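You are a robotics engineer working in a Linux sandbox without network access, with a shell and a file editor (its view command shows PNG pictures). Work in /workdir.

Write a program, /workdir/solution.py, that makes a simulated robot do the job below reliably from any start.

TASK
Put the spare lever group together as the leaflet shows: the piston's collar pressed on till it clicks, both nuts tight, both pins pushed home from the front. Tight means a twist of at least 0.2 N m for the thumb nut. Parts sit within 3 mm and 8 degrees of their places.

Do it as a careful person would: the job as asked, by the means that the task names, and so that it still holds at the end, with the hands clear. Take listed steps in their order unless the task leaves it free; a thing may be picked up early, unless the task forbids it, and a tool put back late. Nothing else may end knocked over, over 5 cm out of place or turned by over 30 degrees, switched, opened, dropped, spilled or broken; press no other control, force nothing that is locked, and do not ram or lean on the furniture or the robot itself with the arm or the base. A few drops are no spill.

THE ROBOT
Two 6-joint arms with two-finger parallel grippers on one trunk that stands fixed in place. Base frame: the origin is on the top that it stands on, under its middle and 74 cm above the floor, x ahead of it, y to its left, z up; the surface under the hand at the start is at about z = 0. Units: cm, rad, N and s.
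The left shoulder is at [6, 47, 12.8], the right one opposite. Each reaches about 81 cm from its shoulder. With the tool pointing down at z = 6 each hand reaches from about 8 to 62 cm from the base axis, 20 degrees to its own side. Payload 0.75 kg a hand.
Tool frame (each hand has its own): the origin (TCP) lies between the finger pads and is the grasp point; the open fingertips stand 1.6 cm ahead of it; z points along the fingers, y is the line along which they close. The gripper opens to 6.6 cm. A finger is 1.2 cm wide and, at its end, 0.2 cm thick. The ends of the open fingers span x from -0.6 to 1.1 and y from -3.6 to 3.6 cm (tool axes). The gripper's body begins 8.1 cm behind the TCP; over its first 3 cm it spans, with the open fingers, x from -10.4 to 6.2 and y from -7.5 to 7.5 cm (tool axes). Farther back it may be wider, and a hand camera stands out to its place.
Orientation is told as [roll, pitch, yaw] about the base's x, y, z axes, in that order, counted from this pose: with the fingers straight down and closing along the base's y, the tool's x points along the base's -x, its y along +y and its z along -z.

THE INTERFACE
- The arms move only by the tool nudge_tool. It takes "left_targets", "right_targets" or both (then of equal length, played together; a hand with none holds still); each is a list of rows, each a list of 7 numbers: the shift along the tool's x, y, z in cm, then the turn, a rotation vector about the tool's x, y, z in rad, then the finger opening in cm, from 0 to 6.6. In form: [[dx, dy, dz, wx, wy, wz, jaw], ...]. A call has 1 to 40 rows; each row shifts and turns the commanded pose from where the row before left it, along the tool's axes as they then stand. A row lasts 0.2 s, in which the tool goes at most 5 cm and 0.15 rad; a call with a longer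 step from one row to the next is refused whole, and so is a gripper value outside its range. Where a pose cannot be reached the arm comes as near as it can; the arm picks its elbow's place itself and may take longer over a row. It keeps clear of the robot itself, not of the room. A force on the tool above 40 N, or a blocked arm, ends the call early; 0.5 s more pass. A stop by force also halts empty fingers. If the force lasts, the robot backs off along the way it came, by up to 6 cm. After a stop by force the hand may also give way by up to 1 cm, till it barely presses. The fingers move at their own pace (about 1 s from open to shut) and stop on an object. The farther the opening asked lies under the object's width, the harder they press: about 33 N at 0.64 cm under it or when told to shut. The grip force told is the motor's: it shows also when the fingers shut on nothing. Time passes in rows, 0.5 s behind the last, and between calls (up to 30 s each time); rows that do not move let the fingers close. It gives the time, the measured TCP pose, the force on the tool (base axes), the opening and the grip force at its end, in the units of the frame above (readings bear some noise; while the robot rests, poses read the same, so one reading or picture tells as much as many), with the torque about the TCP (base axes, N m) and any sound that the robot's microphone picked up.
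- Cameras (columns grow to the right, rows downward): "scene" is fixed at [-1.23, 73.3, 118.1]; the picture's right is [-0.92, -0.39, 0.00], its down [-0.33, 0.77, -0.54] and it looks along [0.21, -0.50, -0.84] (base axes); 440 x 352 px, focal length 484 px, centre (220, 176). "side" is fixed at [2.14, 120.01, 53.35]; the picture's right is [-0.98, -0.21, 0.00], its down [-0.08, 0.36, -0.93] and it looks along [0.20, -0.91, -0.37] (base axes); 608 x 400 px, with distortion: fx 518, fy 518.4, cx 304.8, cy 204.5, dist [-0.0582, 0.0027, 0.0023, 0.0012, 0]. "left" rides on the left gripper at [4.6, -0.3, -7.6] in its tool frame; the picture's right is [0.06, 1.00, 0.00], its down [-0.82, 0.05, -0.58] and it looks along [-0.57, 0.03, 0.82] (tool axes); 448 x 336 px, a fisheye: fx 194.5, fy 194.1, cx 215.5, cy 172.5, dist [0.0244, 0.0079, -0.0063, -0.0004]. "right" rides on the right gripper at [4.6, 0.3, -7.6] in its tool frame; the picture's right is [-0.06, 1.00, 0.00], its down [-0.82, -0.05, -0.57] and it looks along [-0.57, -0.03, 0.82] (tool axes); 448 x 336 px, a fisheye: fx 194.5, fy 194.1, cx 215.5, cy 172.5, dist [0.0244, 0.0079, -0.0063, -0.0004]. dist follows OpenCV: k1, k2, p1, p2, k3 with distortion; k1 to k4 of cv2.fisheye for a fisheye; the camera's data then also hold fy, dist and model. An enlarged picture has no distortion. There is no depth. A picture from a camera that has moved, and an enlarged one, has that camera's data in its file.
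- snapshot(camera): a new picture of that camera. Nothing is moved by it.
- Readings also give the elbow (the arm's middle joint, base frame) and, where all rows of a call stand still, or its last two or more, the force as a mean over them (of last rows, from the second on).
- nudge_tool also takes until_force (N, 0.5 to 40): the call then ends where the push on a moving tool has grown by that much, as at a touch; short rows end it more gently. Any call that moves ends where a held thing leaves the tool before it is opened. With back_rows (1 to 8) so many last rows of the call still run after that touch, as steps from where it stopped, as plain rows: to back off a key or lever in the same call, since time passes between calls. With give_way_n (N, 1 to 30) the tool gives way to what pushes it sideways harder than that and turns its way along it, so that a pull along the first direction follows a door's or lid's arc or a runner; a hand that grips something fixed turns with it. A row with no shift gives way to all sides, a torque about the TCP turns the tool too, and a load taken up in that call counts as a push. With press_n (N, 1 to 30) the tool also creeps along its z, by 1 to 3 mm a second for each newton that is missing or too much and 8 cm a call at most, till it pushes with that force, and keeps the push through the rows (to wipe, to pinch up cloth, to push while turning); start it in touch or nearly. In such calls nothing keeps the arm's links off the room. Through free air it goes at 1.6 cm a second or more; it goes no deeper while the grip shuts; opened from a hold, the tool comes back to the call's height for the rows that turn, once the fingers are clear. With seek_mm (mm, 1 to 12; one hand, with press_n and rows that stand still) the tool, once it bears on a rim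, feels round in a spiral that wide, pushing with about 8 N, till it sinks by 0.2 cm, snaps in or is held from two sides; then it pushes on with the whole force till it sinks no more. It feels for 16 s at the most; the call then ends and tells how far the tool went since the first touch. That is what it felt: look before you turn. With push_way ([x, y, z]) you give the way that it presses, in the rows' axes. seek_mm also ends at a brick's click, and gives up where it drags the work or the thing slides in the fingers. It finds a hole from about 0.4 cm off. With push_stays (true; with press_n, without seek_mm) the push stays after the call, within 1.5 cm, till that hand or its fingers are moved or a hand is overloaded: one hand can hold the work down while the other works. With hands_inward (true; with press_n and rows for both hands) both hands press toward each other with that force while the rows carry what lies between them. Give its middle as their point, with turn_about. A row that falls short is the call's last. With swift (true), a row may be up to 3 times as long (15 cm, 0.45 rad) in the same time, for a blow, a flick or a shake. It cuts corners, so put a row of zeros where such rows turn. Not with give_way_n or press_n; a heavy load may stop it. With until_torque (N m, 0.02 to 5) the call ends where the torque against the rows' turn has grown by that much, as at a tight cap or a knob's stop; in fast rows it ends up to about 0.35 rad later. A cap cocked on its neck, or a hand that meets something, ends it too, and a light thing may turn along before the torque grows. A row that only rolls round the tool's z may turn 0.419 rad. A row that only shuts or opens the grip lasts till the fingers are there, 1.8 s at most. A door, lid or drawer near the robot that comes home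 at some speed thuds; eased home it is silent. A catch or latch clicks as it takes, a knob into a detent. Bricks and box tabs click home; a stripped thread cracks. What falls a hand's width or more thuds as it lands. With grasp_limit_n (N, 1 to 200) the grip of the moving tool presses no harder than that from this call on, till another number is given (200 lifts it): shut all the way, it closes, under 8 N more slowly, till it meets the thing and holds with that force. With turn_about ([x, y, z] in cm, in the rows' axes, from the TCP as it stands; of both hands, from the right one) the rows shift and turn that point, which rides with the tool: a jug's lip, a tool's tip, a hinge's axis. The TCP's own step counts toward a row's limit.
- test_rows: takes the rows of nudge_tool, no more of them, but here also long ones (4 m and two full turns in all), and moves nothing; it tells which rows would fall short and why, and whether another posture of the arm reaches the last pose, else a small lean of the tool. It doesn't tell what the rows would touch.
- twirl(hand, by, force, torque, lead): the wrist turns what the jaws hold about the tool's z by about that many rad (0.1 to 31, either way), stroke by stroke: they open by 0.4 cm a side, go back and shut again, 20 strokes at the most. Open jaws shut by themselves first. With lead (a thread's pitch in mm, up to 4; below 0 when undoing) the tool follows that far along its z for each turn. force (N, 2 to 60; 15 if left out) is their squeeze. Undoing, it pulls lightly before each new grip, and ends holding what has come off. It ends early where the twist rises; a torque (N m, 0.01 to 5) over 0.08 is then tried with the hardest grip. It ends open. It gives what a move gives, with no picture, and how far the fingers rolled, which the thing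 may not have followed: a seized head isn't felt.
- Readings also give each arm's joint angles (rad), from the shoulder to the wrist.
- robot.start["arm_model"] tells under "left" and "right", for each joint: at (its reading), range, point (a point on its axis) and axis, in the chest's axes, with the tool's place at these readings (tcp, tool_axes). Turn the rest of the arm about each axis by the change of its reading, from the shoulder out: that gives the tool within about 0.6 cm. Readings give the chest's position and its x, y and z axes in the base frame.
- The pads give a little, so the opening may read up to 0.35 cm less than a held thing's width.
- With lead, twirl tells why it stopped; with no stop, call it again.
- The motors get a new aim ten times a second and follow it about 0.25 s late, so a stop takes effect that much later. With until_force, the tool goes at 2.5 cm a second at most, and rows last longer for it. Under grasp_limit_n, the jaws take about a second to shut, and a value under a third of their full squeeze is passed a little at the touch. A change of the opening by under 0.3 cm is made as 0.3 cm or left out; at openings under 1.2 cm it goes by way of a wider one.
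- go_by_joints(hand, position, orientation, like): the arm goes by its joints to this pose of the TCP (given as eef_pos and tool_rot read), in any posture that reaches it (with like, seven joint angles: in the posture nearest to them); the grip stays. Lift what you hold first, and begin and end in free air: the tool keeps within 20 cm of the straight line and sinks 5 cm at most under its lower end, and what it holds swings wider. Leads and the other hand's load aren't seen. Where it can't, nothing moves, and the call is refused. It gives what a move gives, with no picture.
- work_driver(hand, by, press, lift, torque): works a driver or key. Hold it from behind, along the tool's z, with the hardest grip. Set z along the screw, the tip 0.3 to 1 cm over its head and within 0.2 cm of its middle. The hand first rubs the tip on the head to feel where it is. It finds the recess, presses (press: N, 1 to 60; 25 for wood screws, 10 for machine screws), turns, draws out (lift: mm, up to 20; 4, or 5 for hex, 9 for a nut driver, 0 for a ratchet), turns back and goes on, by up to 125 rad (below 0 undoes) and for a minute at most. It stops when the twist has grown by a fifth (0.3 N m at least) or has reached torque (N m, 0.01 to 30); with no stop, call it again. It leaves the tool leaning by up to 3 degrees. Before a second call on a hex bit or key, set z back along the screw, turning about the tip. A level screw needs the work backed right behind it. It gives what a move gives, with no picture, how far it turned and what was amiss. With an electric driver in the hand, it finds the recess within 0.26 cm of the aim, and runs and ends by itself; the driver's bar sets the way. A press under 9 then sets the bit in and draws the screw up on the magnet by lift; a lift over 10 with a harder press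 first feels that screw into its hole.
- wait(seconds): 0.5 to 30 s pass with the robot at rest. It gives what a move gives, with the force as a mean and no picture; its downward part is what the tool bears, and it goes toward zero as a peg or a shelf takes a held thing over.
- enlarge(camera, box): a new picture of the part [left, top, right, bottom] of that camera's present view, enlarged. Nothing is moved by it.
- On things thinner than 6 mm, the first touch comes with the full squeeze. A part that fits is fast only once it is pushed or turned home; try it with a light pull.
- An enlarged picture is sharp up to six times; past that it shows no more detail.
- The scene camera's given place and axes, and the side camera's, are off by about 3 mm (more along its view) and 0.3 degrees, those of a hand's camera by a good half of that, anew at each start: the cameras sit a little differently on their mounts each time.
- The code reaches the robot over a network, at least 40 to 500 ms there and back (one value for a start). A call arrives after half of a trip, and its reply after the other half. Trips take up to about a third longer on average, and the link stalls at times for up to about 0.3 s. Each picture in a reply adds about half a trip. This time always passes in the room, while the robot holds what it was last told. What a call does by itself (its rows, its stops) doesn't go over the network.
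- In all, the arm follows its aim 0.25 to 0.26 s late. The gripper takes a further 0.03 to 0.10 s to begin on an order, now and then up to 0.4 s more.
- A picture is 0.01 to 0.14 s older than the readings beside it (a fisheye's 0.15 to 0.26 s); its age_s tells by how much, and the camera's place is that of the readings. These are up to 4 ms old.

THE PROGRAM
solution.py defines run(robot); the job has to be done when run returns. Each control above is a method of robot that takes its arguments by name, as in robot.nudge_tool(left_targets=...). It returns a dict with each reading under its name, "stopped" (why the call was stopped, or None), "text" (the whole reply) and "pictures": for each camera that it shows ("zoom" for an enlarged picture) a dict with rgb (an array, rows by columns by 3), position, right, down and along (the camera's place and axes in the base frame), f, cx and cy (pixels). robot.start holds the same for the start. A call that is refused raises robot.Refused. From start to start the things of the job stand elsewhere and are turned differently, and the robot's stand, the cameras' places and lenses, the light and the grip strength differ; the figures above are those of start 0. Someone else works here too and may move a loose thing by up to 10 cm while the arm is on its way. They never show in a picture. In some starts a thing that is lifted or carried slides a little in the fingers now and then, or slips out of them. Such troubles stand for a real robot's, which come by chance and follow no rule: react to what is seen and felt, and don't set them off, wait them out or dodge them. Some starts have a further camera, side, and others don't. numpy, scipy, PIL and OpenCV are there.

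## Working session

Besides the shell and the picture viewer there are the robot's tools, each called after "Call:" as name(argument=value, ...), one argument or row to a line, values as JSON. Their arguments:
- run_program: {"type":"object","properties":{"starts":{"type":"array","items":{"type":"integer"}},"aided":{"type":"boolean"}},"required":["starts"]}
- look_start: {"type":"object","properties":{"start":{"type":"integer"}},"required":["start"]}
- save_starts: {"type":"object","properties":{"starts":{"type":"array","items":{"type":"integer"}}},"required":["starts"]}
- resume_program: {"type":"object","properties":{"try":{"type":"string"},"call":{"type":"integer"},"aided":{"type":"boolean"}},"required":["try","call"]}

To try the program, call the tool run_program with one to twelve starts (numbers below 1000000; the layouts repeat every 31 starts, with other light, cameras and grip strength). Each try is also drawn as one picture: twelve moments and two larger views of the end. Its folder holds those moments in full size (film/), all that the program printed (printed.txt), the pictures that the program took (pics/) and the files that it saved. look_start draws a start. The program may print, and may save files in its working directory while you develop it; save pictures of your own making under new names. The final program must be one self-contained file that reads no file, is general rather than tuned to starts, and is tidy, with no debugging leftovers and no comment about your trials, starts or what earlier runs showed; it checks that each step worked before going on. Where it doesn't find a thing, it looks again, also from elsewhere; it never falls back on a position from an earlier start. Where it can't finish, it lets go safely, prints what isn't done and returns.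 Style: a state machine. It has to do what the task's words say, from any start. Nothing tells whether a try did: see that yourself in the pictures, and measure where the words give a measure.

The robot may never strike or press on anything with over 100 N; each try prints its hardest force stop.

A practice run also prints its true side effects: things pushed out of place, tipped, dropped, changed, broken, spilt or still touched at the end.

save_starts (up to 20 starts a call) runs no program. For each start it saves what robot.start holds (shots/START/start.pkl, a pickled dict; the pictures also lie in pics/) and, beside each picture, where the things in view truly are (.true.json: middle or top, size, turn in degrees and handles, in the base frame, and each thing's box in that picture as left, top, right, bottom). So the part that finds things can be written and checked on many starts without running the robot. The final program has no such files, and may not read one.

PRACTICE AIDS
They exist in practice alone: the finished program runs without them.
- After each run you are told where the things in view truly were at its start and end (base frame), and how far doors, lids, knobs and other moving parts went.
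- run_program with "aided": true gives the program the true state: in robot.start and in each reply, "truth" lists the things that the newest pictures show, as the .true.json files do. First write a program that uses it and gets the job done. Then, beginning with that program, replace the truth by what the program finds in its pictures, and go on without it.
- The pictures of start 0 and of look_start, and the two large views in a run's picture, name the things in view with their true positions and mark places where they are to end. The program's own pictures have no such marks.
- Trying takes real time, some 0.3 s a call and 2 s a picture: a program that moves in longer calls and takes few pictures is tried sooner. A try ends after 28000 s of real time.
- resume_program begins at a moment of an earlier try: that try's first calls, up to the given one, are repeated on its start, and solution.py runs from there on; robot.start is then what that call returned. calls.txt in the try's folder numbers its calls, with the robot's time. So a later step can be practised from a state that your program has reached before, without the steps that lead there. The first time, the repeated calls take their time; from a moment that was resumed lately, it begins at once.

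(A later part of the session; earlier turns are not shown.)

```bash
cd /workdir; ls -la . src dev; wc -l src/*
```

```text
.:
total 44
drwxr-xr-x  8 agent agent 4096 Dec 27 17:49 .
drwxr-xr-x 22 root  root  4096 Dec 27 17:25 ..
drwxr-xr-x  2 agent agent 4096 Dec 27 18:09 dev
drwxr-xr-x  2 agent agent 4096 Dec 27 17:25 pics
drwxr-xr-x 10 agent agent 4096 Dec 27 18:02 runs
drwxr-xr-x 33 agent agent 4096 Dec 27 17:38 shots
-rw-r--r--  1 agent agent 5730 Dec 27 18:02 solution.py
drwxr-xr-x  2 agent agent 4096 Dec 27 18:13 src
drwxr-xr-x  3 agent agent 4096 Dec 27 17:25 start0

dev:
total 112
drwxr-xr-x 2 agent agent 4096 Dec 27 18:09 .
drwxr-xr-x 8 agent agent 4096 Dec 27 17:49 ..
-rw-r--r-- 1 agent agent 2000 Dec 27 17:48 ba0.py
-rw-r--r-- 1 agent agent 2242 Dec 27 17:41 base0.py
-rw-r--r-- 1 agent agent  959 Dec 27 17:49 c1.py
-rw-r--r-- 1 agent agent 1277 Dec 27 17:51 c2.py
-rw-r--r-- 1 agent agent 1238 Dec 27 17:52 c3.py
-rw-r--r-- 1 agent agent 1526 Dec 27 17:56 c4.py
-rw-r--r-- 1 agent agent 3235 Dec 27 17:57 c5.py
-rw-r--r-- 1 agent agent 3274 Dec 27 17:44 e2.py
-rw-r--r-- 1 agent agent 2899 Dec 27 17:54 e3.py
-rw-r--r-- 1 agent agent 1375 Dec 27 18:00 e4.py
-rw-r--r-- 1 agent agent  749 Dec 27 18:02 e5.py
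-rw-r--r-- 1 agent agent 1080 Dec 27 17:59 em1.py
-rw-r--r-- 1 agent agent 1585 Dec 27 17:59 em2.py
-rw-r--r-- 1 agent agent 2724 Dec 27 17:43 expl.py
-rw-r--r-- 1 agent agent  806 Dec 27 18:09 f1.py
-rw-r--r-- 1 agent agent  660 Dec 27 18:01 fr1.py
-rw-r--r-- 1 agent agent  593 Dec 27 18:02 fr2.py
-rw-r--r-- 1 agent agent  386 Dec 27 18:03 fr3.py
-rw-r--r-- 1 agent agent 1340 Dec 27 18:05 g1.py
-rw-r--r-- 1 agent agent  408 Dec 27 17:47 gridview.py
-rw-r--r-- 1 agent agent 2257 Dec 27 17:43 kin0.py
-rw-r--r-- 1 agent agent 1189 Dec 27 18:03 lay.py
-rw-r--r-- 1 agent agent 5673 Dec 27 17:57 models_p.py
-rw-r--r-- 1 agent agent  731 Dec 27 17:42 mont.py
-rw-r--r-- 1 agent agent 3264 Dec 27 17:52 tools.py

src:
total 76
drwxr-xr-x 2 agent agent  4096 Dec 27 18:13 .
drwxr-xr-x 8 agent agent  4096 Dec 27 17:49 ..
-rw-r--r-- 1 agent agent  2282 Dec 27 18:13 a_geom.py
-rw-r--r-- 1 agent agent  6948 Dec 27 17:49 b_shapes.py
-rw-r--r-- 1 agent agent 10398 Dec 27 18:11 c_parts.py
-rw-r--r-- 1 agent agent 10962 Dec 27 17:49 d_vision.py
-rw-r--r-- 1 agent agent  3941 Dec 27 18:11 e_belief.py
-rw-r--r-- 1 agent agent  6361 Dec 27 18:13 f_arms.py
-rw-r--r-- 1 agent agent  8379 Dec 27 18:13 g_plan.py
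-rw-r--r-- 1 agent agent  8141 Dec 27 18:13 i_cell.py
  106 src/a_geom.py
  154 src/b_shapes.py
  199 src/c_parts.py
  200 src/d_vision.py
  105 src/e_belief.py
  126 src/f_arms.py
  182 src/g_plan.py
  170 src/i_cell.py
 1242 total
```

```bash
cd /workdir; cat src/a_geom.py src/b_shapes.py src/c_parts.py
```

```text
import itertools
import math

import cv2
import numpy as np
from scipy.spatial import ConvexHull
from scipy.spatial.transform import Rotation

# ---------------------------------------------------------------- geometry (cm, rad)

EYE = np.eye(3)
UP = np.array([0.0, 0.0, 1.0])
DOWNWARD = np.diag([-1.0, 1.0, -1.0])


def rot(v):
    return cv2.Rodrigues(np.asarray(v, float).reshape(3, 1))[0]


def rotvec(R):
    return Rotation.from_matrix(R).as_rotvec()


def rot_x(a):
    c, s = math.cos(a), math.sin(a)
    return np.array([[1.0, 0, 0], [0, c, -s], [0, s, c]])


def rot_y(a):
    c, s = math.cos(a), math.sin(a)
    return np.array([[c, 0, s], [0, 1.0, 0], [-s, 0, c]])


def rot_z(a):
    c, s = math.cos(a), math.sin(a)
    return np.array([[c, -s, 0], [s, c, 0], [0, 0, 1.0]])


def frame(R=EYE, p=(0, 0, 0)):
    M = np.eye(4)
    M[:3, :3] = R
    M[:3, 3] = p
    return M


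def shift(x=0.0, y=0.0, z=0.0):
    return frame(EYE, (x, y, z))


def flat(x, y, z=0.0, yaw=0.0):
    return frame(rot_z(yaw), (x, y, z))


def inv(M):
    return frame(M[:3, :3].T, -M[:3, :3].T @ M[:3, 3])


def carry(M, points):
    return np.asarray(points, float) @ M[:3, :3].T + M[:3, 3]


def yaw_of(M):
    return math.atan2(M[1, 0] - M[0, 1], M[0, 0] + M[1, 1])


def tilt_of(M):
    return math.acos(min(1.0, max(-1.0, M[2, 2])))


def wrap(a, period=2 * math.pi):
    return (a + period / 2) % period - period / 2


def norm(v):
    return float(np.linalg.norm(v))


def unit(v):
    v = np.asarray(v, float)
    return v / np.maximum(np.linalg.norm(v, axis=-1, keepdims=True), 1e-12)


def skew(v):
    return np.array([[0, -v[2], v[1]], [v[2], 0, -v[0]], [-v[1], v[0], 0.0]])


def nudged(M, step):
    """The pose M shifted by step[:3] and turned by step[3:] about its origin, in its parent's axes."""
    return frame(rot(step[3:]) @ M[:3, :3], M[:3, 3] + step[:3])


def gap(M, goal):
    """The step for which nudged(M, step) is the goal."""
    return np.r_[goal[:3, 3] - M[:3, 3], rotvec(goal[:3, :3] @ M[:3, :3].T)]


def blend(A, B, t):
    return nudged(A, gap(A, B) * t)


def turn_onto(a, b):
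    """The least rotation that takes the direction a to the direction b."""
    axis = np.cross(a, b)
    return rot(unit(axis) * math.atan2(norm(axis), float(np.dot(a, b))))


# ---------------------------------------------------------------- shapes: their edges, and what they hide

class Lathe:
    """A surface of revolution about the z axis of `at`, from a profile of (radius, z) points.

    `mute` lists the profile points whose circles are not drawn; `walls` lists the
    profile segments that show an outline (all, if left out).
    """

    def __init__(self, profile, at=np.eye(4), mute=(), walls=None, tag=""):
        self.profile, self.at, self.tag = np.array(profile, float), at, tag
        self.mute = mute
        self.walls = range(len(profile) - 1) if walls is None else walls

    def edges(self, eye, step):
        points, tangents = [], []
        for i, (r, z) in enumerate(self.profile):
            if r > 0 and i not in self.mute:
                a = np.linspace(0, 2 * math.pi, max(12, int(2 * math.pi * r / step)), endpoint=False)
                points.append(np.c_[r * np.cos(a), r * np.sin(a), np.full(len(a), z)])
                tangents.append(np.c_[-np.sin(a), np.cos(a), 0 * a])
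        e = carry(inv(self.at), eye)
        for i in self.walls:
            (r0, z0), (r1, z1) = self.profile[i], self.profile[i + 1]
            if abs(z1 - z0) < 0.25:
                continue
            c = (r0 + (r1 - r0) / (z1 - z0) * (e[2] - z0)) / max(math.hypot(e[0], e[1]), 1e-6)
            if abs(c) < 1:
                for a in math.atan2(e[1], e[0]) + np.array([1, -1]) * math.acos(c):
                    p, d = line_samples((r0 * math.cos(a), r0 * math.sin(a), z0),
                                        (r1 * math.cos(a), r1 * math.sin(a), z1), step)
                    points.append(p)
                    tangents.append(d)
        if not points:
            return np.zeros((0, 3)), np.zeros((0, 3))
        return carry(self.at, np.vstack(points)), np.vstack(tangents) @ self.at[:3, :3].T

    def hides(self, eye, points, last):
        back = inv(self.at)
        e = carry(back, eye)
        d = carry(back, points) - e
        dd, ed, ee = d[:, 0] ** 2 + d[:, 1] ** 2, d[:, :2] @ e[:2], e[:2] @ e[:2]
        hidden = np.zeros(len(d), bool)
        if not (ee - ed ** 2 / (dd + 1e-12) < self.profile[:, 0].max() ** 2).any():
            return hidden
        for (r0, z0), (r1, z1) in zip(self.profile, self.profile[1:]):
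            if abs(z1 - z0) < 1e-6:
                t = (z0 - e[2]) / (d[:, 2] + 1e-12)
                r = np.sqrt(np.abs(ee + 2 * ed * t + dd * t * t))
                hidden |= (t > 0) & (t < last) & (r > min(r0, r1)) & (r < max(r0, r1))
                continue
            k = (r1 - r0) / (z1 - z0)
            m, n = r0 + k * (e[2] - z0), k * d[:, 2]
            a, b, c = dd - n * n + 1e-12, ed - m * n, ee - m * m
            disc = b * b - a * c
            root = np.sqrt(np.maximum(disc, 0))
            for t in ((-b - root) / a, (-b + root) / a):
                z = e[2] + t * d[:, 2]
                hidden |= (disc > 1e-7 * np.abs(b * b)) & (t > 0) & (t < last) & (z > min(z0, z1)) & (z < max(z0, z1))
        return hidden


class Hull:
    """A convex solid, given by its corners and by the lines on it that show as edges.

    `holes` are (centre, axis, radius) of round holes that one can look into.
    """

    def __init__(self, corners, lines=(), holes=(), at=np.eye(4), tag=""):
        self.corners, self.tag = carry(at, corners), tag
        self.lines = [carry(at, line) for line in lines]
        self.holes = [(carry(at, c), at[:3, :3] @ np.array(a, float), r) for c, a, r in holes]
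        self.planes = np.unique(ConvexHull(self.corners).equations.round(6), axis=0)

    def edges(self, eye, step):
        parts = [line_samples(a, b, step) for a, b in self.lines]
        if not parts:
            return np.zeros((0, 3)), np.zeros((0, 3))
        return np.vstack([p for p, _ in parts]), np.vstack([d for _, d in parts])

    def hides(self, eye, points, last):
        d = points - eye
        height = self.planes[:, :3] @ eye + self.planes[:, 3] + 0.004
        rate = d @ self.planes[:, :3].T + 1e-12
        t = -height / rate
        enter = np.where(rate < 0, t, 0).max(1)
        leave = np.where(rate > 0, t, 9e9).min(1)
        hidden = (enter < leave) & (enter < last)
        for centre, axis, radius in self.holes:
            off = eye + d * enter[:, None] - centre
            hidden &= np.linalg.norm(off - np.outer(off @ axis, axis), axis=1) > radius
        return hidden

    def distance(self, points):
        return (points @ self.planes[:, :3].T + self.planes[:, 3]).max(1)


def line_samples(a, b, step):
    a, b = np.array(a, float), np.array(b, float)
    n = max(1, int(round(norm(b - a) / step)))
    return a + np.outer((np.arange(n) + 0.5) / n, b - a), np.tile(unit(b - a), (n, 1))


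def outline(x0, x1, y0, y1, r=0.0, n=4):
    """A rectangle with corners rounded by r."""
    if r == 0:
        return [(x1, y1), (x0, y1), (x0, y0), (x1, y0)]
    centres = outline(x0 + r, x1 - r, y0 + r, y1 - r)
    return [(x + r * math.cos(a), y + r * math.sin(a)) for i, (x, y) in enumerate(centres)
            for a in np.linspace(i, i + 1, n + 1) * math.pi / 2]


def loop(corners):
    return list(zip(corners, corners[1:] + corners[:1]))


def prism(shape, z0, z1, at=np.eye(4), holes=(), top=None, draw="bts", tag=""):
    """A solid between `shape` at z0 and `top` at z1; `draw` picks its bottom, top and side edges."""
    low = [(x, y, z0) for x, y in shape]
    high = [(x, y, z1) for x, y in (top or shape)]
    lines = (loop(low) if "b" in draw else []) + (loop(high) if "t" in draw else [])
    if "s" in draw and len(shape) == 4:
        lines += list(zip(low, high))
    return Hull(low + high, lines, holes, at, tag)


def box(x0, x1, y0, y1, z0, z1, **more):
    return prism(outline(x0, x1, y0, y1), z0, z1, **more)


def bore(radius, chamfer, z0, z1, at=np.eye(4), tag=""):
    """The wall of a through hole with a chamfer at each end."""
    return Lathe([(radius + chamfer, z0), (radius, z0 + chamfer), (radius, z1 - chamfer), (radius + chamfer, z1)],
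                 at, walls=(), tag=tag)


def visible_edges(body, eye, step, blockers=()):
    """Points and tangents on the edges of a body (a list of shapes) that an eye sees, and the shape of each.

    `blockers` are (pose, body) of other things, in this body's frame.
    """
    parts = [shape.edges(eye, step) for shape in body]
    points, tangents = np.vstack([p for p, _ in parts]), np.vstack([d for _, d in parts])
    owner = np.concatenate([np.full(len(p), i) for i, (p, _) in enumerate(parts)])
    for pose, shapes in [(np.eye(4), body)] + list(blockers):
        back = inv(pose)
        for shape in shapes:
            if len(points):
                last = 1 - 0.04 / np.linalg.norm(points - eye, axis=1)
                keep = ~shape.hides(carry(back, eye), carry(back, points), last)
                points, tangents, owner = points[keep], tangents[keep], owner[keep]
    return points, tangents, owner


# ---------------------------------------------------------------- solids, for keeping clear

def block(x0, x1, y0, y1, z0, z1, corner=0.0, hole=0.0, at=np.eye(4)):
    """A solid: its pose, and its half sizes, corner radius and the radius of a hole along its z."""
    middle = shift((x0 + x1) / 2, (y0 + y1) / 2, (z0 + z1) / 2)
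    return at @ middle, np.array([(x1 - x0) / 2, (y1 - y0) / 2, (z1 - z0) / 2, corner, hole])


def column(r, z0, z1, hole=0.0, at=np.eye(4)):
    return block(-r, r, -r, r, z0, z1, r, hole, at)


def posed(pose, solids):
    return [(pose @ at, size) for at, size in solids]


def skin(corners, spacing):
    """Points on the sides of a solid given by two matching loops of corners, and on its ends."""
    low, high = (np.array(c, float) for c in corners)
    levels = np.linspace(0, 1, int(math.ceil(np.linalg.norm(high - low, axis=1).max() / spacing)) + 1)
    points = []
    for t in levels:
        ring = low + (high - low) * t
        for a, b in zip(ring, np.roll(ring, -1, 0)):
            points.append(np.linspace(a, b, int(math.ceil(norm(b - a) / spacing + 1e-6)), endpoint=False))
    for ring in (low, high):
        n = int(math.ceil(max(norm(ring[1] - ring[0]), norm(ring[2] - ring[1])) / spacing)) + 1
        points += [np.linspace(a, b, n)[1:-1] for a, b in
                   zip(np.linspace(ring[0], ring[1], n)[1:-1], np.linspace(ring[3], ring[2], n)[1:-1])]
    return np.vstack(points)


def solid_skin(solid, spacing):
    at, (x, y, z, corner, hole) = solid
    points = skin([[(a, b, h) for a, b in outline(-x, x, -y, y)] for h in (-z, z)], spacing)
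    core = np.clip(points[:, :2], [corner - x, corner - y], [x - corner, y - corner])
    off = points[:, :2] - core
    points[:, :2] = core + off * np.minimum(1, corner / (np.linalg.norm(off, axis=1, keepdims=True) + 1e-9))
    return carry(at, points[np.hypot(points[:, 0], points[:, 1]) >= hole])


class Room:
    """Solids, the table and other clutter, with the distance from points to the nearest of them."""

    def __init__(self, solids, clutter=None, table=True):
        self.back = np.array([inv(at)[:3] for at, _ in solids]).reshape(-1, 3, 4)
        self.size = np.array([size for _, size in solids]).reshape(-1, 5)
        self.clutter, self.table = clutter, table

    def distance(self, points, within=6.0):
        nearest = np.minimum(points[:, 2], within) if self.table else np.full(len(points), within)
        if self.clutter:
            nearest = np.minimum(nearest, self.clutter.distance(points))
        middle = (points.min(0) + points.max(0)) / 2
        span = norm(points.max(0) - middle) + within
        near = np.linalg.norm(np.maximum(np.abs(self.back @ np.r_[middle, 1]) - self.size[:, :3], 0), axis=1) < span
        if near.any():
            local = np.abs(self.back[near, :, :3] @ points.T + self.back[near, :, 3:])
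            x, y, z, corner, hole = self.size[near].T[:, :, None]
            across = outside(local[:, 0] - x + corner, local[:, 1] - y + corner) - corner
            across = np.where(hole > 0, np.maximum(across, hole - np.hypot(local[:, 0], local[:, 1])), across)
            nearest = np.minimum(nearest, outside(across, local[:, 2] - z).min(0))
        return nearest


def outside(a, b):
    """The signed distance to the quadrant in which a and b are both below zero."""
    return np.hypot(np.maximum(a, 0), np.maximum(b, 0)) + np.minimum(np.maximum(a, b), 0)


# ---------------------------------------------------------------- the parts, each in its own frame

class Kind:
    """A kind of part: the shapes that show, the solids to keep clear of, and its symmetry about z (0: round)."""

    def __init__(self, name, body, solids, symmetry):
        self.name, self.body, self.solids, self.symmetry = name, body, solids, symmetry
        self.points = np.vstack([solid_skin(s, 0.9) for s in solids])
        self.low, self.high = self.points.min(0), self.points.max(0)
        self.middle = (self.low + self.high) / 2
        self.radius = float(np.linalg.norm(self.points - self.middle, axis=1).max())


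ALONG_X, ALONG_Y = frame(rot_y(math.pi / 2)), frame(rot_x(-math.pi / 2))
POST_X, STUD_Y, STUD_TOP, PIVOT_Z, ROD_TOP, LINER_TOP = -4.8, 4.6, 11.52, 14.8, 15.8, 9.4


def tongue(x, hole_z):
    """The flat end with a cross hole that the post and the piston rod have."""
    flats = outline(x - 0.68, x + 0.68, -0.4, 0.4)
    return [prism(flats, hole_z - 0.8, hole_z + 0.68, holes=[((x, 0, hole_z), (0, 1, 0), 0.435)], tag="tongue"),
            prism(flats, hole_z + 0.68, hole_z + 1, top=outline(x - 0.5, x + 0.5, -0.22, 0.22), draw="ts", tag="tongue"),
            bore(0.343, 0.08, -0.4, 0.4, shift(x, 0, hole_z) @ ALONG_Y, tag="tongue")]


def ring(inner, outer, c):
    return [Lathe([(inner, c), (inner, 0.8 - c), (inner + c, 0.8), (outer - c, 0.8), (outer, 0.8 - c), (outer, c),
                   (outer - c, 0), (inner + c, 0), (inner, c)], walls=(4,), mute=(6, 7, 8))]


def cheek(y0, y1):
    pivots = (0.0, POST_X)
    return [prism(outline(-6.0, 2.6, -0.8, 0.8, 0.27, 2), y0, y1, ALONG_Y,
                  holes=[((x, 0, 0), (0, 0, 1), 0.435) for x in pivots]),
            *(bore(0.344, 0.08, y0, y1, shift(x) @ ALONG_Y) for x in pivots)]


HEAD = Kind(
    "group head",
    [box(-6.56, 14.58, -5.35, 5.35, 0, 1.2),
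     box(4.8, 10.86, -4.31, -2.9, 1.1, 1.22, draw="t", tag="label"),
     Lathe([(3.9, 1.2), (3.9, 2.24), (3.4, 2.74), (3.4, 8.12)], mute=(0, 2, 3), walls=()),
     prism(outline(-3.5, 3.5, -5.8, 5.8, 1.58), 8.12, 9.12, holes=[((0, 0, 0), (0, 0, 1), 2.865)]),
     Lathe([(2.855, 9.12), (2.745, 9.01), (2.745, 3.0)], mute=(2,), walls=()),
     *(Lathe([(0.38, 9.12), (0.38, STUD_TOP - 0.08), (0.3, STUD_TOP), (0, STUD_TOP)], shift(0, y))
       for y in (STUD_Y, -STUD_Y)),
     Lathe([(0.795, 1.2), (0.795, 14.0), (0, 14.0)], shift(POST_X), mute=(0,)),
     *tongue(POST_X, PIVOT_Z),
     box(11.55, 13.51, -1.27, 1.27, 1.2, 13.58)],
    [block(-6.56, 14.58, -5.35, 5.35, 0, 1.2), column(3.9, 1.2, 8.12, 2.745),
     block(-3.5, 3.5, -5.8, 5.8, 8.12, 9.12, 1.58, 2.745),
     column(0.38, 9.12, STUD_TOP, at=shift(0, STUD_Y)), column(0.38, 9.12, STUD_TOP, at=shift(0, -STUD_Y)),
     column(0.8, 1.2, 14.0, at=shift(POST_X)), block(POST_X - 0.68, POST_X + 0.68, -0.4, 0.4, 14.0, ROD_TOP),
     block(11.55, 13.51, -1.27, 1.27, 1.2, 13.58)], 1)
BOARD_BLOCKS = [(-11.5, 11.5, -13, 13, 0, 0.8), (1, 10, 0, 2.03, 0.8, 4.82), (-9.52, -2.56, 7.34, 10.71, 0.8, 3.03),
                (6, 8.48, 7.34, 10.71, 0.8, 2.75), (-10, -3.05, -0.37, 0.37, 0.8, 1.8), (-10, -3.05, -5.37, -4.63, 0.8, 1.8)]
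BOARD = Kind("parts board", [box(*b) for b in BOARD_BLOCKS], [block(*b) for b in BOARD_BLOCKS], 1)
LINER = Kind(
    "liner",
    [Lathe([(2.42, 0), (2.42, 6.27), (2.55, 6.4), (3.0, 6.4), (3.0, 6.1), (2.715, 6.1), (2.715, 0.15), (2.565, 0),
            (2.42, 0)], walls=(3, 5), mute=(7, 8))],
    [column(2.715, 0, 6.1, 2.42), column(3.0, 6.1, 6.4, 2.42)], 0)
PISTON = Kind(
    "piston",
    [Lathe([(0, 0), (2.35, 0), (2.35, 0.78), (1.39, 0.78), (1.39, 2.98), (1.19, 3.18), (0.795, 3.18)], tag="foot"),
     Lathe([(0.795, 3.18), (0.795, 10.93), (0.725, 11.0), (0, 11.0)], mute=(0,), tag="rod"),
     *tongue(0, 11.8)],
    [column(2.35, 0, 0.8), column(1.39, 0.8, 3.2), column(0.8, 3.2, 11.0), block(-0.68, 0.68, -0.4, 0.4, 11.0, 12.8)], 2)
SEAL = Kind("seal", ring(1.45, 2.4, 0.08), [column(2.4, 0, 0.8, 1.45)], 0)
SPACER = Kind("spacer ring", ring(1.43, 2.3, 0.087), [column(2.3, 0, 0.8, 1.43)], 0)
COLLAR = Kind(
    "collar",
    [Lathe([(0.828, 0), (0.828, 1.6), (1.25, 1.6), (1.35, 1.5), (1.35, 0.4), (2.2, 0.4), (2.2, 0), (0.828, 0)],
           walls=(3, 5), mute=(7,))],
    [column(2.2, 0, 0.4, 0.83), column(1.35, 0.4, 1.6, 0.83)], 0)
COVER_HOLES = [(0, 0.845), (STUD_Y, 0.454), (-STUD_Y, 0.454)]
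COVER = Kind(
    "cover",
    [prism(outline(-2.9, 2.9, -5.8, 5.8, 1.39), 0, 1, holes=[((0, y, 0), (0, 0, 1), r + 0.125) for y, r in COVER_HOLES]),
     *(bore(r, 0.115, 0, 1, shift(0, y)) for y, r in COVER_HOLES)],
    [block(-2.9, 2.9, -5.8, 5.8, 0, 1, 1.39, 0.845)], 2)
NUT = Kind("thumb nut", [Lathe([(0, 0), (1.29, 0), (1.29, 1.6), (0, 1.6)])], [column(1.3, 0, 1.6)], 0)
LEVER = Kind(
    "lever",
    [*cheek(0.44, 0.84), *cheek(-0.84, -0.44), box(-4.08, -3.52, -0.44, 0.44, -0.8, 0.8),
     box(0.73, 2.6, -0.44, 0.44, -0.8, 0.8), Lathe([(0.48, 2.6), (0.48, 8.02)], ALONG_X),
     Lathe([(0, 8.02), (0.77, 8.02), (1.08, 9.19), (1.08, 16.02), (0.68, 16.84), (0, 16.84)], ALONG_X, mute=(2, 3))],
    [block(-6.0, 2.6, -0.84, 0.84, -0.8, 0.8), column(0.48, 2.6, 8.02, at=ALONG_X),
     column(1.1, 8.02, 16.84, at=ALONG_X)], 1)
PIN = Kind(
    "pin",
    [Lathe([(0, -1.6), (0.61, -1.6), (0.69, -1.52), (0.69, 0), (0.3, 0)], mute=(2,), tag="head"),
     Lathe([(0.3, 0), (0.3, 2.2), (0.12, 2.5), (0, 2.5)], mute=(0, 1), tag="shaft")],
    [column(0.69, -1.6, 0), column(0.3, 0, 2.5)], 0)

# Where the board keeps its parts.
ON_BOARD = [(COVER, shift(-6.54, -2.49, 1.8)), (LEVER, shift(-5.35, 9.03, 3.9)),
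            (PIN, shift(2.97, -0.05, 3.37) @ ALONG_Y), (PIN, shift(8.0, -0.05, 3.37) @ ALONG_Y)]
BOARD_TOP = 0.8


# ---------------------------------------------------------------- the hand, in the tool's frame

JAW_MAX = 6.6
PINCH = np.array([0.2, 0.0, 1.6])  # between the ends of the fingertips
FINGER_LOOPS = [[(x, y, z) for x, y in outline(*span)] for z, span in (
    (1.6, (-0.36, 0.76, 0.0, 0.12)), (-3.5, (-2.3, 1.9, 0.5, 2.6)), (-5.0, (-2.9, 2.5, 0.65, 2.8)),
    (-7.8, (-2.0, 2.0, 0.75, 2.8)))]
PALM = [block(-2.4, 2.4, -7.5, 7.5, -10.1, -7.7), block(2.4, 6.2, -1.4, 1.4, -9.8, -7.0),
        block(-11.0, -2.4, -2.3, 2.3, -14.5, -8.1), block(-3.2, 3.2, -3.5, 3.5, -22.0, -10.1)]
FINGER_SKIN = np.vstack([skin(FINGER_LOOPS[i:i + 2], spacing) for i, spacing in enumerate((0.5, 0.9, 1.2))])
PALM_SKIN = np.vstack([solid_skin(s, 1.6) for s in PALM])


def finger_points(width):
    side = FINGER_SKIN + (0, width / 2, 0)
    return np.vstack([side, side * (1, -1, 1)])


def finger_body(width):
    """The fingers as the hand's camera sees them."""
    body = []
    for sign in (1, -1):
        tip, root = ([(x, sign * (y + width / 2), z) for x, y, z in ring] for ring in FINGER_LOOPS[:2])
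        half = [np.add(a, b) / 2 for a, b in zip(tip, root)]
        body.append(Hull(tip + root, [(tip[2], tip[3]), (tip[0], half[0]), (tip[2], half[2])]))
    return body
```

```bash
cd /workdir; cat src/d_vision.py src/e_belief.py
```

```text
# ---------------------------------------------------------------- pictures, and fitting shapes to their edges

class Picture:
    """A camera's picture with its lens; `pose` is the camera's place as the robot tells it."""

    BINS = 8

    def __init__(self, data):
        self.rgb = np.asarray(data["rgb"])
        self.height, self.width = self.rgb.shape[:2]
        self.f = np.array([data["f"], data.get("fy", data["f"])], float)
        self.centre = np.array([data["cx"], data["cy"]], float)
        self.lens, self.dist = data.get("model"), np.array(data.get("dist", ()), float)
        u, _, vt = np.linalg.svd(np.array([data["right"], data["down"], data["along"]], float).T)
        self.pose = frame(u @ vt, data["position"])
        self._gradient, self._maps = None, {}

    def project(self, points):
        """Pixels (whole numbers at their middles) of points given in the camera's axes."""
        points = np.asarray(points, float)
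        xy, z = points[..., :2], points[..., 2:]
        if self.lens == "fisheye":
            r = np.linalg.norm(xy, axis=-1, keepdims=True) + 1e-9
            a = np.minimum(np.arctan2(r, z), 1.6)
            xy = xy / r * a * (1 + sum(k * a ** (2 * i + 2) for i, k in enumerate(self.dist)))
        else:
            xy = xy / np.maximum(z, 0.05)
            if len(self.dist):
                k1, k2, p1, p2, k3 = self.dist
                x, y = xy[..., :1], xy[..., 1:]
                s = np.minimum(x * x + y * y, 2.0)
                xy = xy * (1 + k1 * s + k2 * s * s + k3 * s ** 3) + np.concatenate(
                    [2 * p1 * x * y + p2 * (s + 2 * x * x), p1 * (s + 2 * y * y) + 2 * p2 * x * y], -1)
        return xy * self.f + self.centre - 0.5

    def shows(self, uv, margin=3):
        inside = ((uv[..., 0] > margin) & (uv[..., 0] < self.width - 1 - margin)
                  & (uv[..., 1] > margin) & (uv[..., 1] < self.height - 1 - margin))
        if self.lens == "fisheye":
            inside &= np.linalg.norm((uv - self.centre) / self.f, axis=-1) < 1.08
        return inside

    @property
    def gradient(self):
        """Colour gradients along the columns and rows, with the darks stretched."""
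        if self._gradient is None:
            image = cv2.GaussianBlur(np.sqrt(self.rgb.astype(np.float32) + 8) * 22, (0, 0), 0.7)
            self._gradient = [cv2.Sobel(image, cv2.CV_32F, i, 1 - i, ksize=3, scale=1 / 8) for i in (1, 0)]
        return self._gradient

    def edge_maps(self, blur):
        """For each direction, how near each pixel is to an edge that runs across it, from 0 to 1."""
        if blur not in self._maps:
            gx, gy = self.gradient
            xx, yy, xy = (gx * gx).sum(2), (gy * gy).sum(2), (gx * gy).sum(2)
            angle = 0.5 * np.arctan2(2 * xy, xx - yy)
            power = np.sqrt(xx + yy)
            power = power ** 2 / (power ** 2 + 5.0 ** 2) * (power >= 0.8 * cv2.dilate(power, np.ones((3, 3))))
            disc = cv2.getStructuringElement(cv2.MORPH_ELLIPSE, (2 * int(blur) + 1,) * 2)
            maps = []
            for b in range(self.BINS):
                off = wrap(angle - b * math.pi / self.BINS, math.pi)
                near = cv2.dilate((power * np.exp(-(off / 0.33) ** 2)).astype(np.float32), disc)
                maps.append(cv2.GaussianBlur(near, (0, 0), 0.6 * blur))
            self._maps[blur] = np.array(maps)
        return self._maps[blur]

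    def edges_across(self, uv, normal, reach):
        """The strength, from 0 to 1, and the exact offset of the edges on each normal within reach."""
        offsets = np.arange(-reach - 1, reach + 2, dtype=np.float32)
        along = np.c_[-normal[:, 1], normal[:, 0]]
        spots = uv[:, None] + normal[:, None] * offsets[None, :, None]
        gx, gy = (sum(cv2.remap(g, (spots + along[:, None] * s).astype(np.float32), None, cv2.INTER_LINEAR)
                      for s in (-1.5, 0, 1.5)) / 3 for g in self.gradient)
        nx, ny = normal[:, 0, None, None], normal[:, 1, None, None]
        across = np.linalg.norm(gx * nx + gy * ny, axis=2)
        aside = np.linalg.norm(gy * nx - gx * ny, axis=2)[:, 1:-1]
        before, here, after = across[:, :-2], across[:, 1:-1], across[:, 2:]
        peak = (here > before) & (here >= after)
        fine = 0.5 * (before - after) / np.minimum(before - 2 * here + after, -1e-6)
        strength = peak * here ** 2 / (here ** 2 + 4.0 ** 2) * np.exp(-(np.arctan2(aside, here) / 0.45) ** 2)
        strength *= (here / (here + 25.0)) ** 0.3 * 1.25
        return np.minimum(strength, 1), offsets[1:-1] + np.clip(fine, -0.5, 0.5)


class Fit:
    """A body's pose in a camera's axes, what the edges tell about it, and how well they match."""

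    def __init__(self, pose, info, score, count, by_shape):
        self.pose, self.info, self.score, self.count, self.by_shape = pose, info, score, count, by_shape


def edge_samples(picture, body, pose, blockers, spacing, most=900):
    """Evenly spread points on the body's edges that the picture should show."""
    eye = inv(pose)[:3, 3]
    pixel = max(norm(pose[:3, 3]), 6.0) / picture.f[0]
    points, tangents, owner = visible_edges(body, eye, max(0.05, spacing * pixel),
                                            [(inv(pose) @ M, b) for M, b in blockers])
    uv, _, length = project_edges(picture, pose, points, tangents)
    keep = np.flatnonzero(picture.shows(uv) & (carry(pose, points)[:, 2] > 1) & (length * pixel > 0.2))
    if len(keep) > most:
        keep = keep[np.linspace(0, len(keep) - 1, most).astype(int)]
    return points[keep], tangents[keep], owner[keep]


def project_edges(picture, pose, points, tangents):
    uv = picture.project(carry(pose, points))
    run = (picture.project(carry(pose, points + 0.01 * tangents)) - uv) / 0.01
    return uv, unit(np.c_[-run[:, 1], run[:, 0]]), np.linalg.norm(run, axis=1)


def edge_slopes(picture, pose, points, normal):
    """How far each point moves along its normal, in pixels, for a step of the pose."""
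    where = carry(pose, points)
    uv = picture.project(where)
    slope = np.stack([((picture.project(where + 1e-3 * e) - uv) * normal).sum(1) / 1e-3 for e in EYE], 1)
    return np.c_[slope, np.cross(where - pose[:3, 3], slope)]


def match_edges(picture, uv, normal, sigma):
    """For each point: the offset to its edge, the weight of that, and how sure the match is."""
    strength, offset = picture.edges_across(uv, normal, int(math.ceil(3 * sigma)))
    near = strength * np.exp(-0.5 * (offset / sigma) ** 2)
    total = near.sum(1)
    return (near * offset).sum(1) / (total + 1e-9), total / (total + 0.15), near.max(1)


def refine(picture, body, pose, guess, spread, blockers=(), sigmas=(4, 2.5, 1.5, 1.0)):
    """Pull the pose onto the picture's edges; `guess` with its covariance `spread` holds what they leave open."""
    prior = np.linalg.inv(spread)
    for sigma in sigmas:
        points, tangents, owner = edge_samples(picture, body, pose, blockers, 4)
        if len(points) < 8:
            return None
        for _ in range(4):
            uv, normal, _ = project_edges(picture, pose, points, tangents)
            offset, weight, sure = match_edges(picture, uv, normal, sigma)
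            slopes = edge_slopes(picture, pose, points, normal)
            weight = weight / (1.2 ** 2 + sigma ** 2)
            info = slopes.T @ (slopes * weight[:, None])
            step = np.linalg.solve(info + prior, slopes.T @ (weight * offset) * 1.3 + prior @ gap(pose, guess))
            pose = nudged(pose, step)
            if np.abs(slopes @ step).max() < 0.1 * sigma:
                break
    by_shape = {}
    for tag in {shape.tag for shape in body}:
        mine = np.array([shape.tag == tag for shape in body])[owner]
        by_shape[tag] = (float(sure[mine].mean()) if mine.any() else 0.0, int(mine.sum()))
    return Fit(pose, info, float(sure.mean()), len(points), by_shape)


def slide(picture, body, pose, spread, blockers, tries):
    """Slide the body's outline over the picture as far as `spread` allows; gives the best places with their scores."""
    points, tangents, _ = edge_samples(picture, body, pose, blockers, 7, 260)
    if len(points) < 8:
        return []
    uv, normal, _ = project_edges(picture, pose, points, tangents)
    moves = np.stack([edge_slopes(picture, pose, points, np.tile(e, (len(points), 1))).mean(0) for e in np.eye(2)])
    wander = moves @ spread @ moves.T + np.eye(2)
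    reach = np.minimum(3 * np.sqrt(np.diag(wander)), 130)
    pitch = max(1, int(round(reach.max() / 28)))
    du, dv = (np.arange(-(r // pitch), r // pitch + 1).astype(int) * pitch for r in reach)
    maps = picture.edge_maps(max(2, pitch))
    bins = np.round(np.arctan2(normal[:, 1], normal[:, 0]) / math.pi * picture.BINS).astype(int) % picture.BINS
    u, v = np.round(uv[:, :1]).astype(int) + du, np.round(uv[:, 1:]).astype(int) + dv
    inside = ((v >= 0) & (v < picture.height))[:, :, None] & ((u >= 0) & (u < picture.width))[:, None, :]
    values = maps[bins[:, None, None], v.clip(0, picture.height - 1)[:, :, None], u.clip(0, picture.width - 1)[:, None, :]]
    offsets = np.stack(np.meshgrid(du, dv), -1)
    score = np.where(inside, values, 0.25).mean(0) - 0.004 * (offsets @ np.linalg.inv(wander) * offsets).sum(-1)
    score = score.astype(np.float32)
    peaks = np.argwhere(score >= cv2.dilate(score, np.ones((5, 5))))
    peaks = sorted(peaks, key=lambda p: -score[p[0], p[1]])[:tries]
    gain = spread @ moves.T @ np.linalg.inv(wander)
    return [(float(score[i, j]), nudged(pose, gain @ offsets[i, j])) for i, j in peaks]


def locate(picture, body, guess, spread, blockers=(), starts=None, tries=3):
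    """The best fit of a body near a guess, in the camera's axes; None if the picture does not show it."""
    if starts is None:
        starts = [guess] + [nudged(guess, sign * s) for s in unsure_steps(picture, body, guess, spread)
                            for sign in (1, -1)]
    found = sorted((c for pose in starts for c in slide(picture, body, pose, spread, blockers, 2)), key=lambda c: -c[0])
    fits = [refine(picture, body, pose, guess, spread, blockers) for _, pose in found[:tries]]
    fits = [f for f in fits if f]
    prior = np.linalg.inv(spread)
    return max(fits, key=lambda f: f.score - 0.002 * gap(f.pose, guess) @ prior @ gap(f.pose, guess), default=None)


def unsure_steps(picture, body, pose, spread):
    """Likely steps of the pose that change the outline by more than a slide."""
    points, tangents, _ = edge_samples(picture, body, pose, (), 10, 150)
    if len(points) < 8:
        return []
    slopes = [edge_slopes(picture, pose, points, np.tile(e, (len(points), 1))) for e in np.eye(2)]
    bend = np.vstack([s - s.mean(0) for s in slopes]) / math.sqrt(len(points))
    root = np.linalg.cholesky(spread)
    _, size, ways = np.linalg.svd(bend @ root, full_matrices=False)
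    return [root @ way * k for s, way in zip(size[:3], ways) for k in ((0.8, 1.7) if s > 5 else (1.2,)) if s > 2]


# ---------------------------------------------------------------- what is believed about poses

def spread(across, up, tilt, turn):
    """A pose's covariance from the standard deviations of its shifts and turns."""
    return np.diag([across, across, up, tilt, tilt, turn]) ** 2


def lever_to(point, origin):
    """Takes a shift and a turn about `origin` to the shift of `point` and that turn."""
    A = np.eye(6)
    A[:3, 3:] = -skew(point - origin)
    return A


def in_axes(R):
    return np.kron(np.eye(2), R)


class Belief:
    """One Kalman filter over the arms' joint offsets, the cameras' mounts and the poses of the things."""

    def __init__(self):
        self.members, self.cov = [], np.zeros((0, 0))

    def enrol(self, member):
        self.members.append(member)
        self.cov = np.pad(self.cov, (0, 6))
        return slice(len(self.cov) - 6, len(self.cov))

    def restart(self, member, cov):
        self.cov[member.slot] = self.cov[:, member.slot] = 0
        self.loosen(member, cov)

    def loosen(self, member, cov):
        self.cov[member.slot, member.slot] += cov

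    def expect(self, camera, thing):
        """The thing's pose in the camera's axes, the covariance of that, and its slopes by the filter's state."""
        C, M = camera.world(), thing.world()
        slopes = in_axes(C[:3, :3].T) @ (thing.slopes(M[:3, 3]) - camera.slopes(M[:3, 3]))
        guess = inv(C) @ M
        wobble = lever_to(guess[:3, 3], np.zeros(3))
        noise = wobble @ spread(0.015, 0.015, 0.001, 0.001) @ wobble.T + spread(0.01, 0.01, 0.002, 0.002)
        return guess, slopes @ self.cov @ slopes.T + noise, slopes

    def learn(self, expected, fit):
        """Take in a fit that was made with the expected pose and its covariance as the prior."""
        guess, cov, slopes = expected
        gain = self.cov @ slopes.T
        step = gain @ np.linalg.solve(cov, gap(guess, fit.pose))
        self.cov -= gain @ np.linalg.solve(np.eye(6) + fit.info @ cov, fit.info) @ gain.T
        self.cov = (self.cov + self.cov.T) / 2
        for member in self.members:
            member.correct(step[member.slot])


class Node:
    """Something with an uncertain pose in its holder's frame, or in the base frame if it has no holder."""

    def __init__(self, belief, pose, cov, holder=None):
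        self.belief, self.slot = belief, belief.enrol(self)
        self.put(pose, cov, holder)

    def put(self, pose, cov, holder=None):
        self.pose, self.holder = pose, holder
        self.belief.restart(self, cov)

    def world(self):
        return self.holder.world() @ self.pose if self.holder else self.pose

    def slopes(self, point):
        """How a point that rides on this node shifts and turns for a step of the filter's state."""
        slopes = self.holder.slopes(point) if self.holder else np.zeros((6, len(self.belief.cov)))
        axes = self.holder.world()[:3, :3] if self.holder else EYE
        slopes[:, self.slot] += lever_to(point, self.world()[:3, 3]) @ in_axes(axes)
        return slopes

    def correct(self, step):
        self.pose = nudged(self.pose, step)


class Thing(Node):
    def __init__(self, belief, kind, pose, cov, holder=None):
        super().__init__(belief, pose, cov, holder)
        self.kind, self.lost = kind, False

    def points(self):
        return carry(self.world(), self.kind.points)

    def middle(self):
        return carry(self.world(), self.kind.middle)

    def solids(self):
        return posed(self.world(), self.kind.solids)


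class Camera(Node):
    """A camera, fixed or on a hand; `lens` is its picture from the start."""

    def __init__(self, belief, name, data, arm=None):
        self.name, self.lens = name, Picture(data)
        self.told = inv(arm.world()) @ self.lens.pose if arm else self.lens.pose
        super().__init__(belief, self.told, spread(0.17, 0.17, 0.003, 0.003) if arm else spread(0.4, 0.5, 0.006, 0.006), arm)
```

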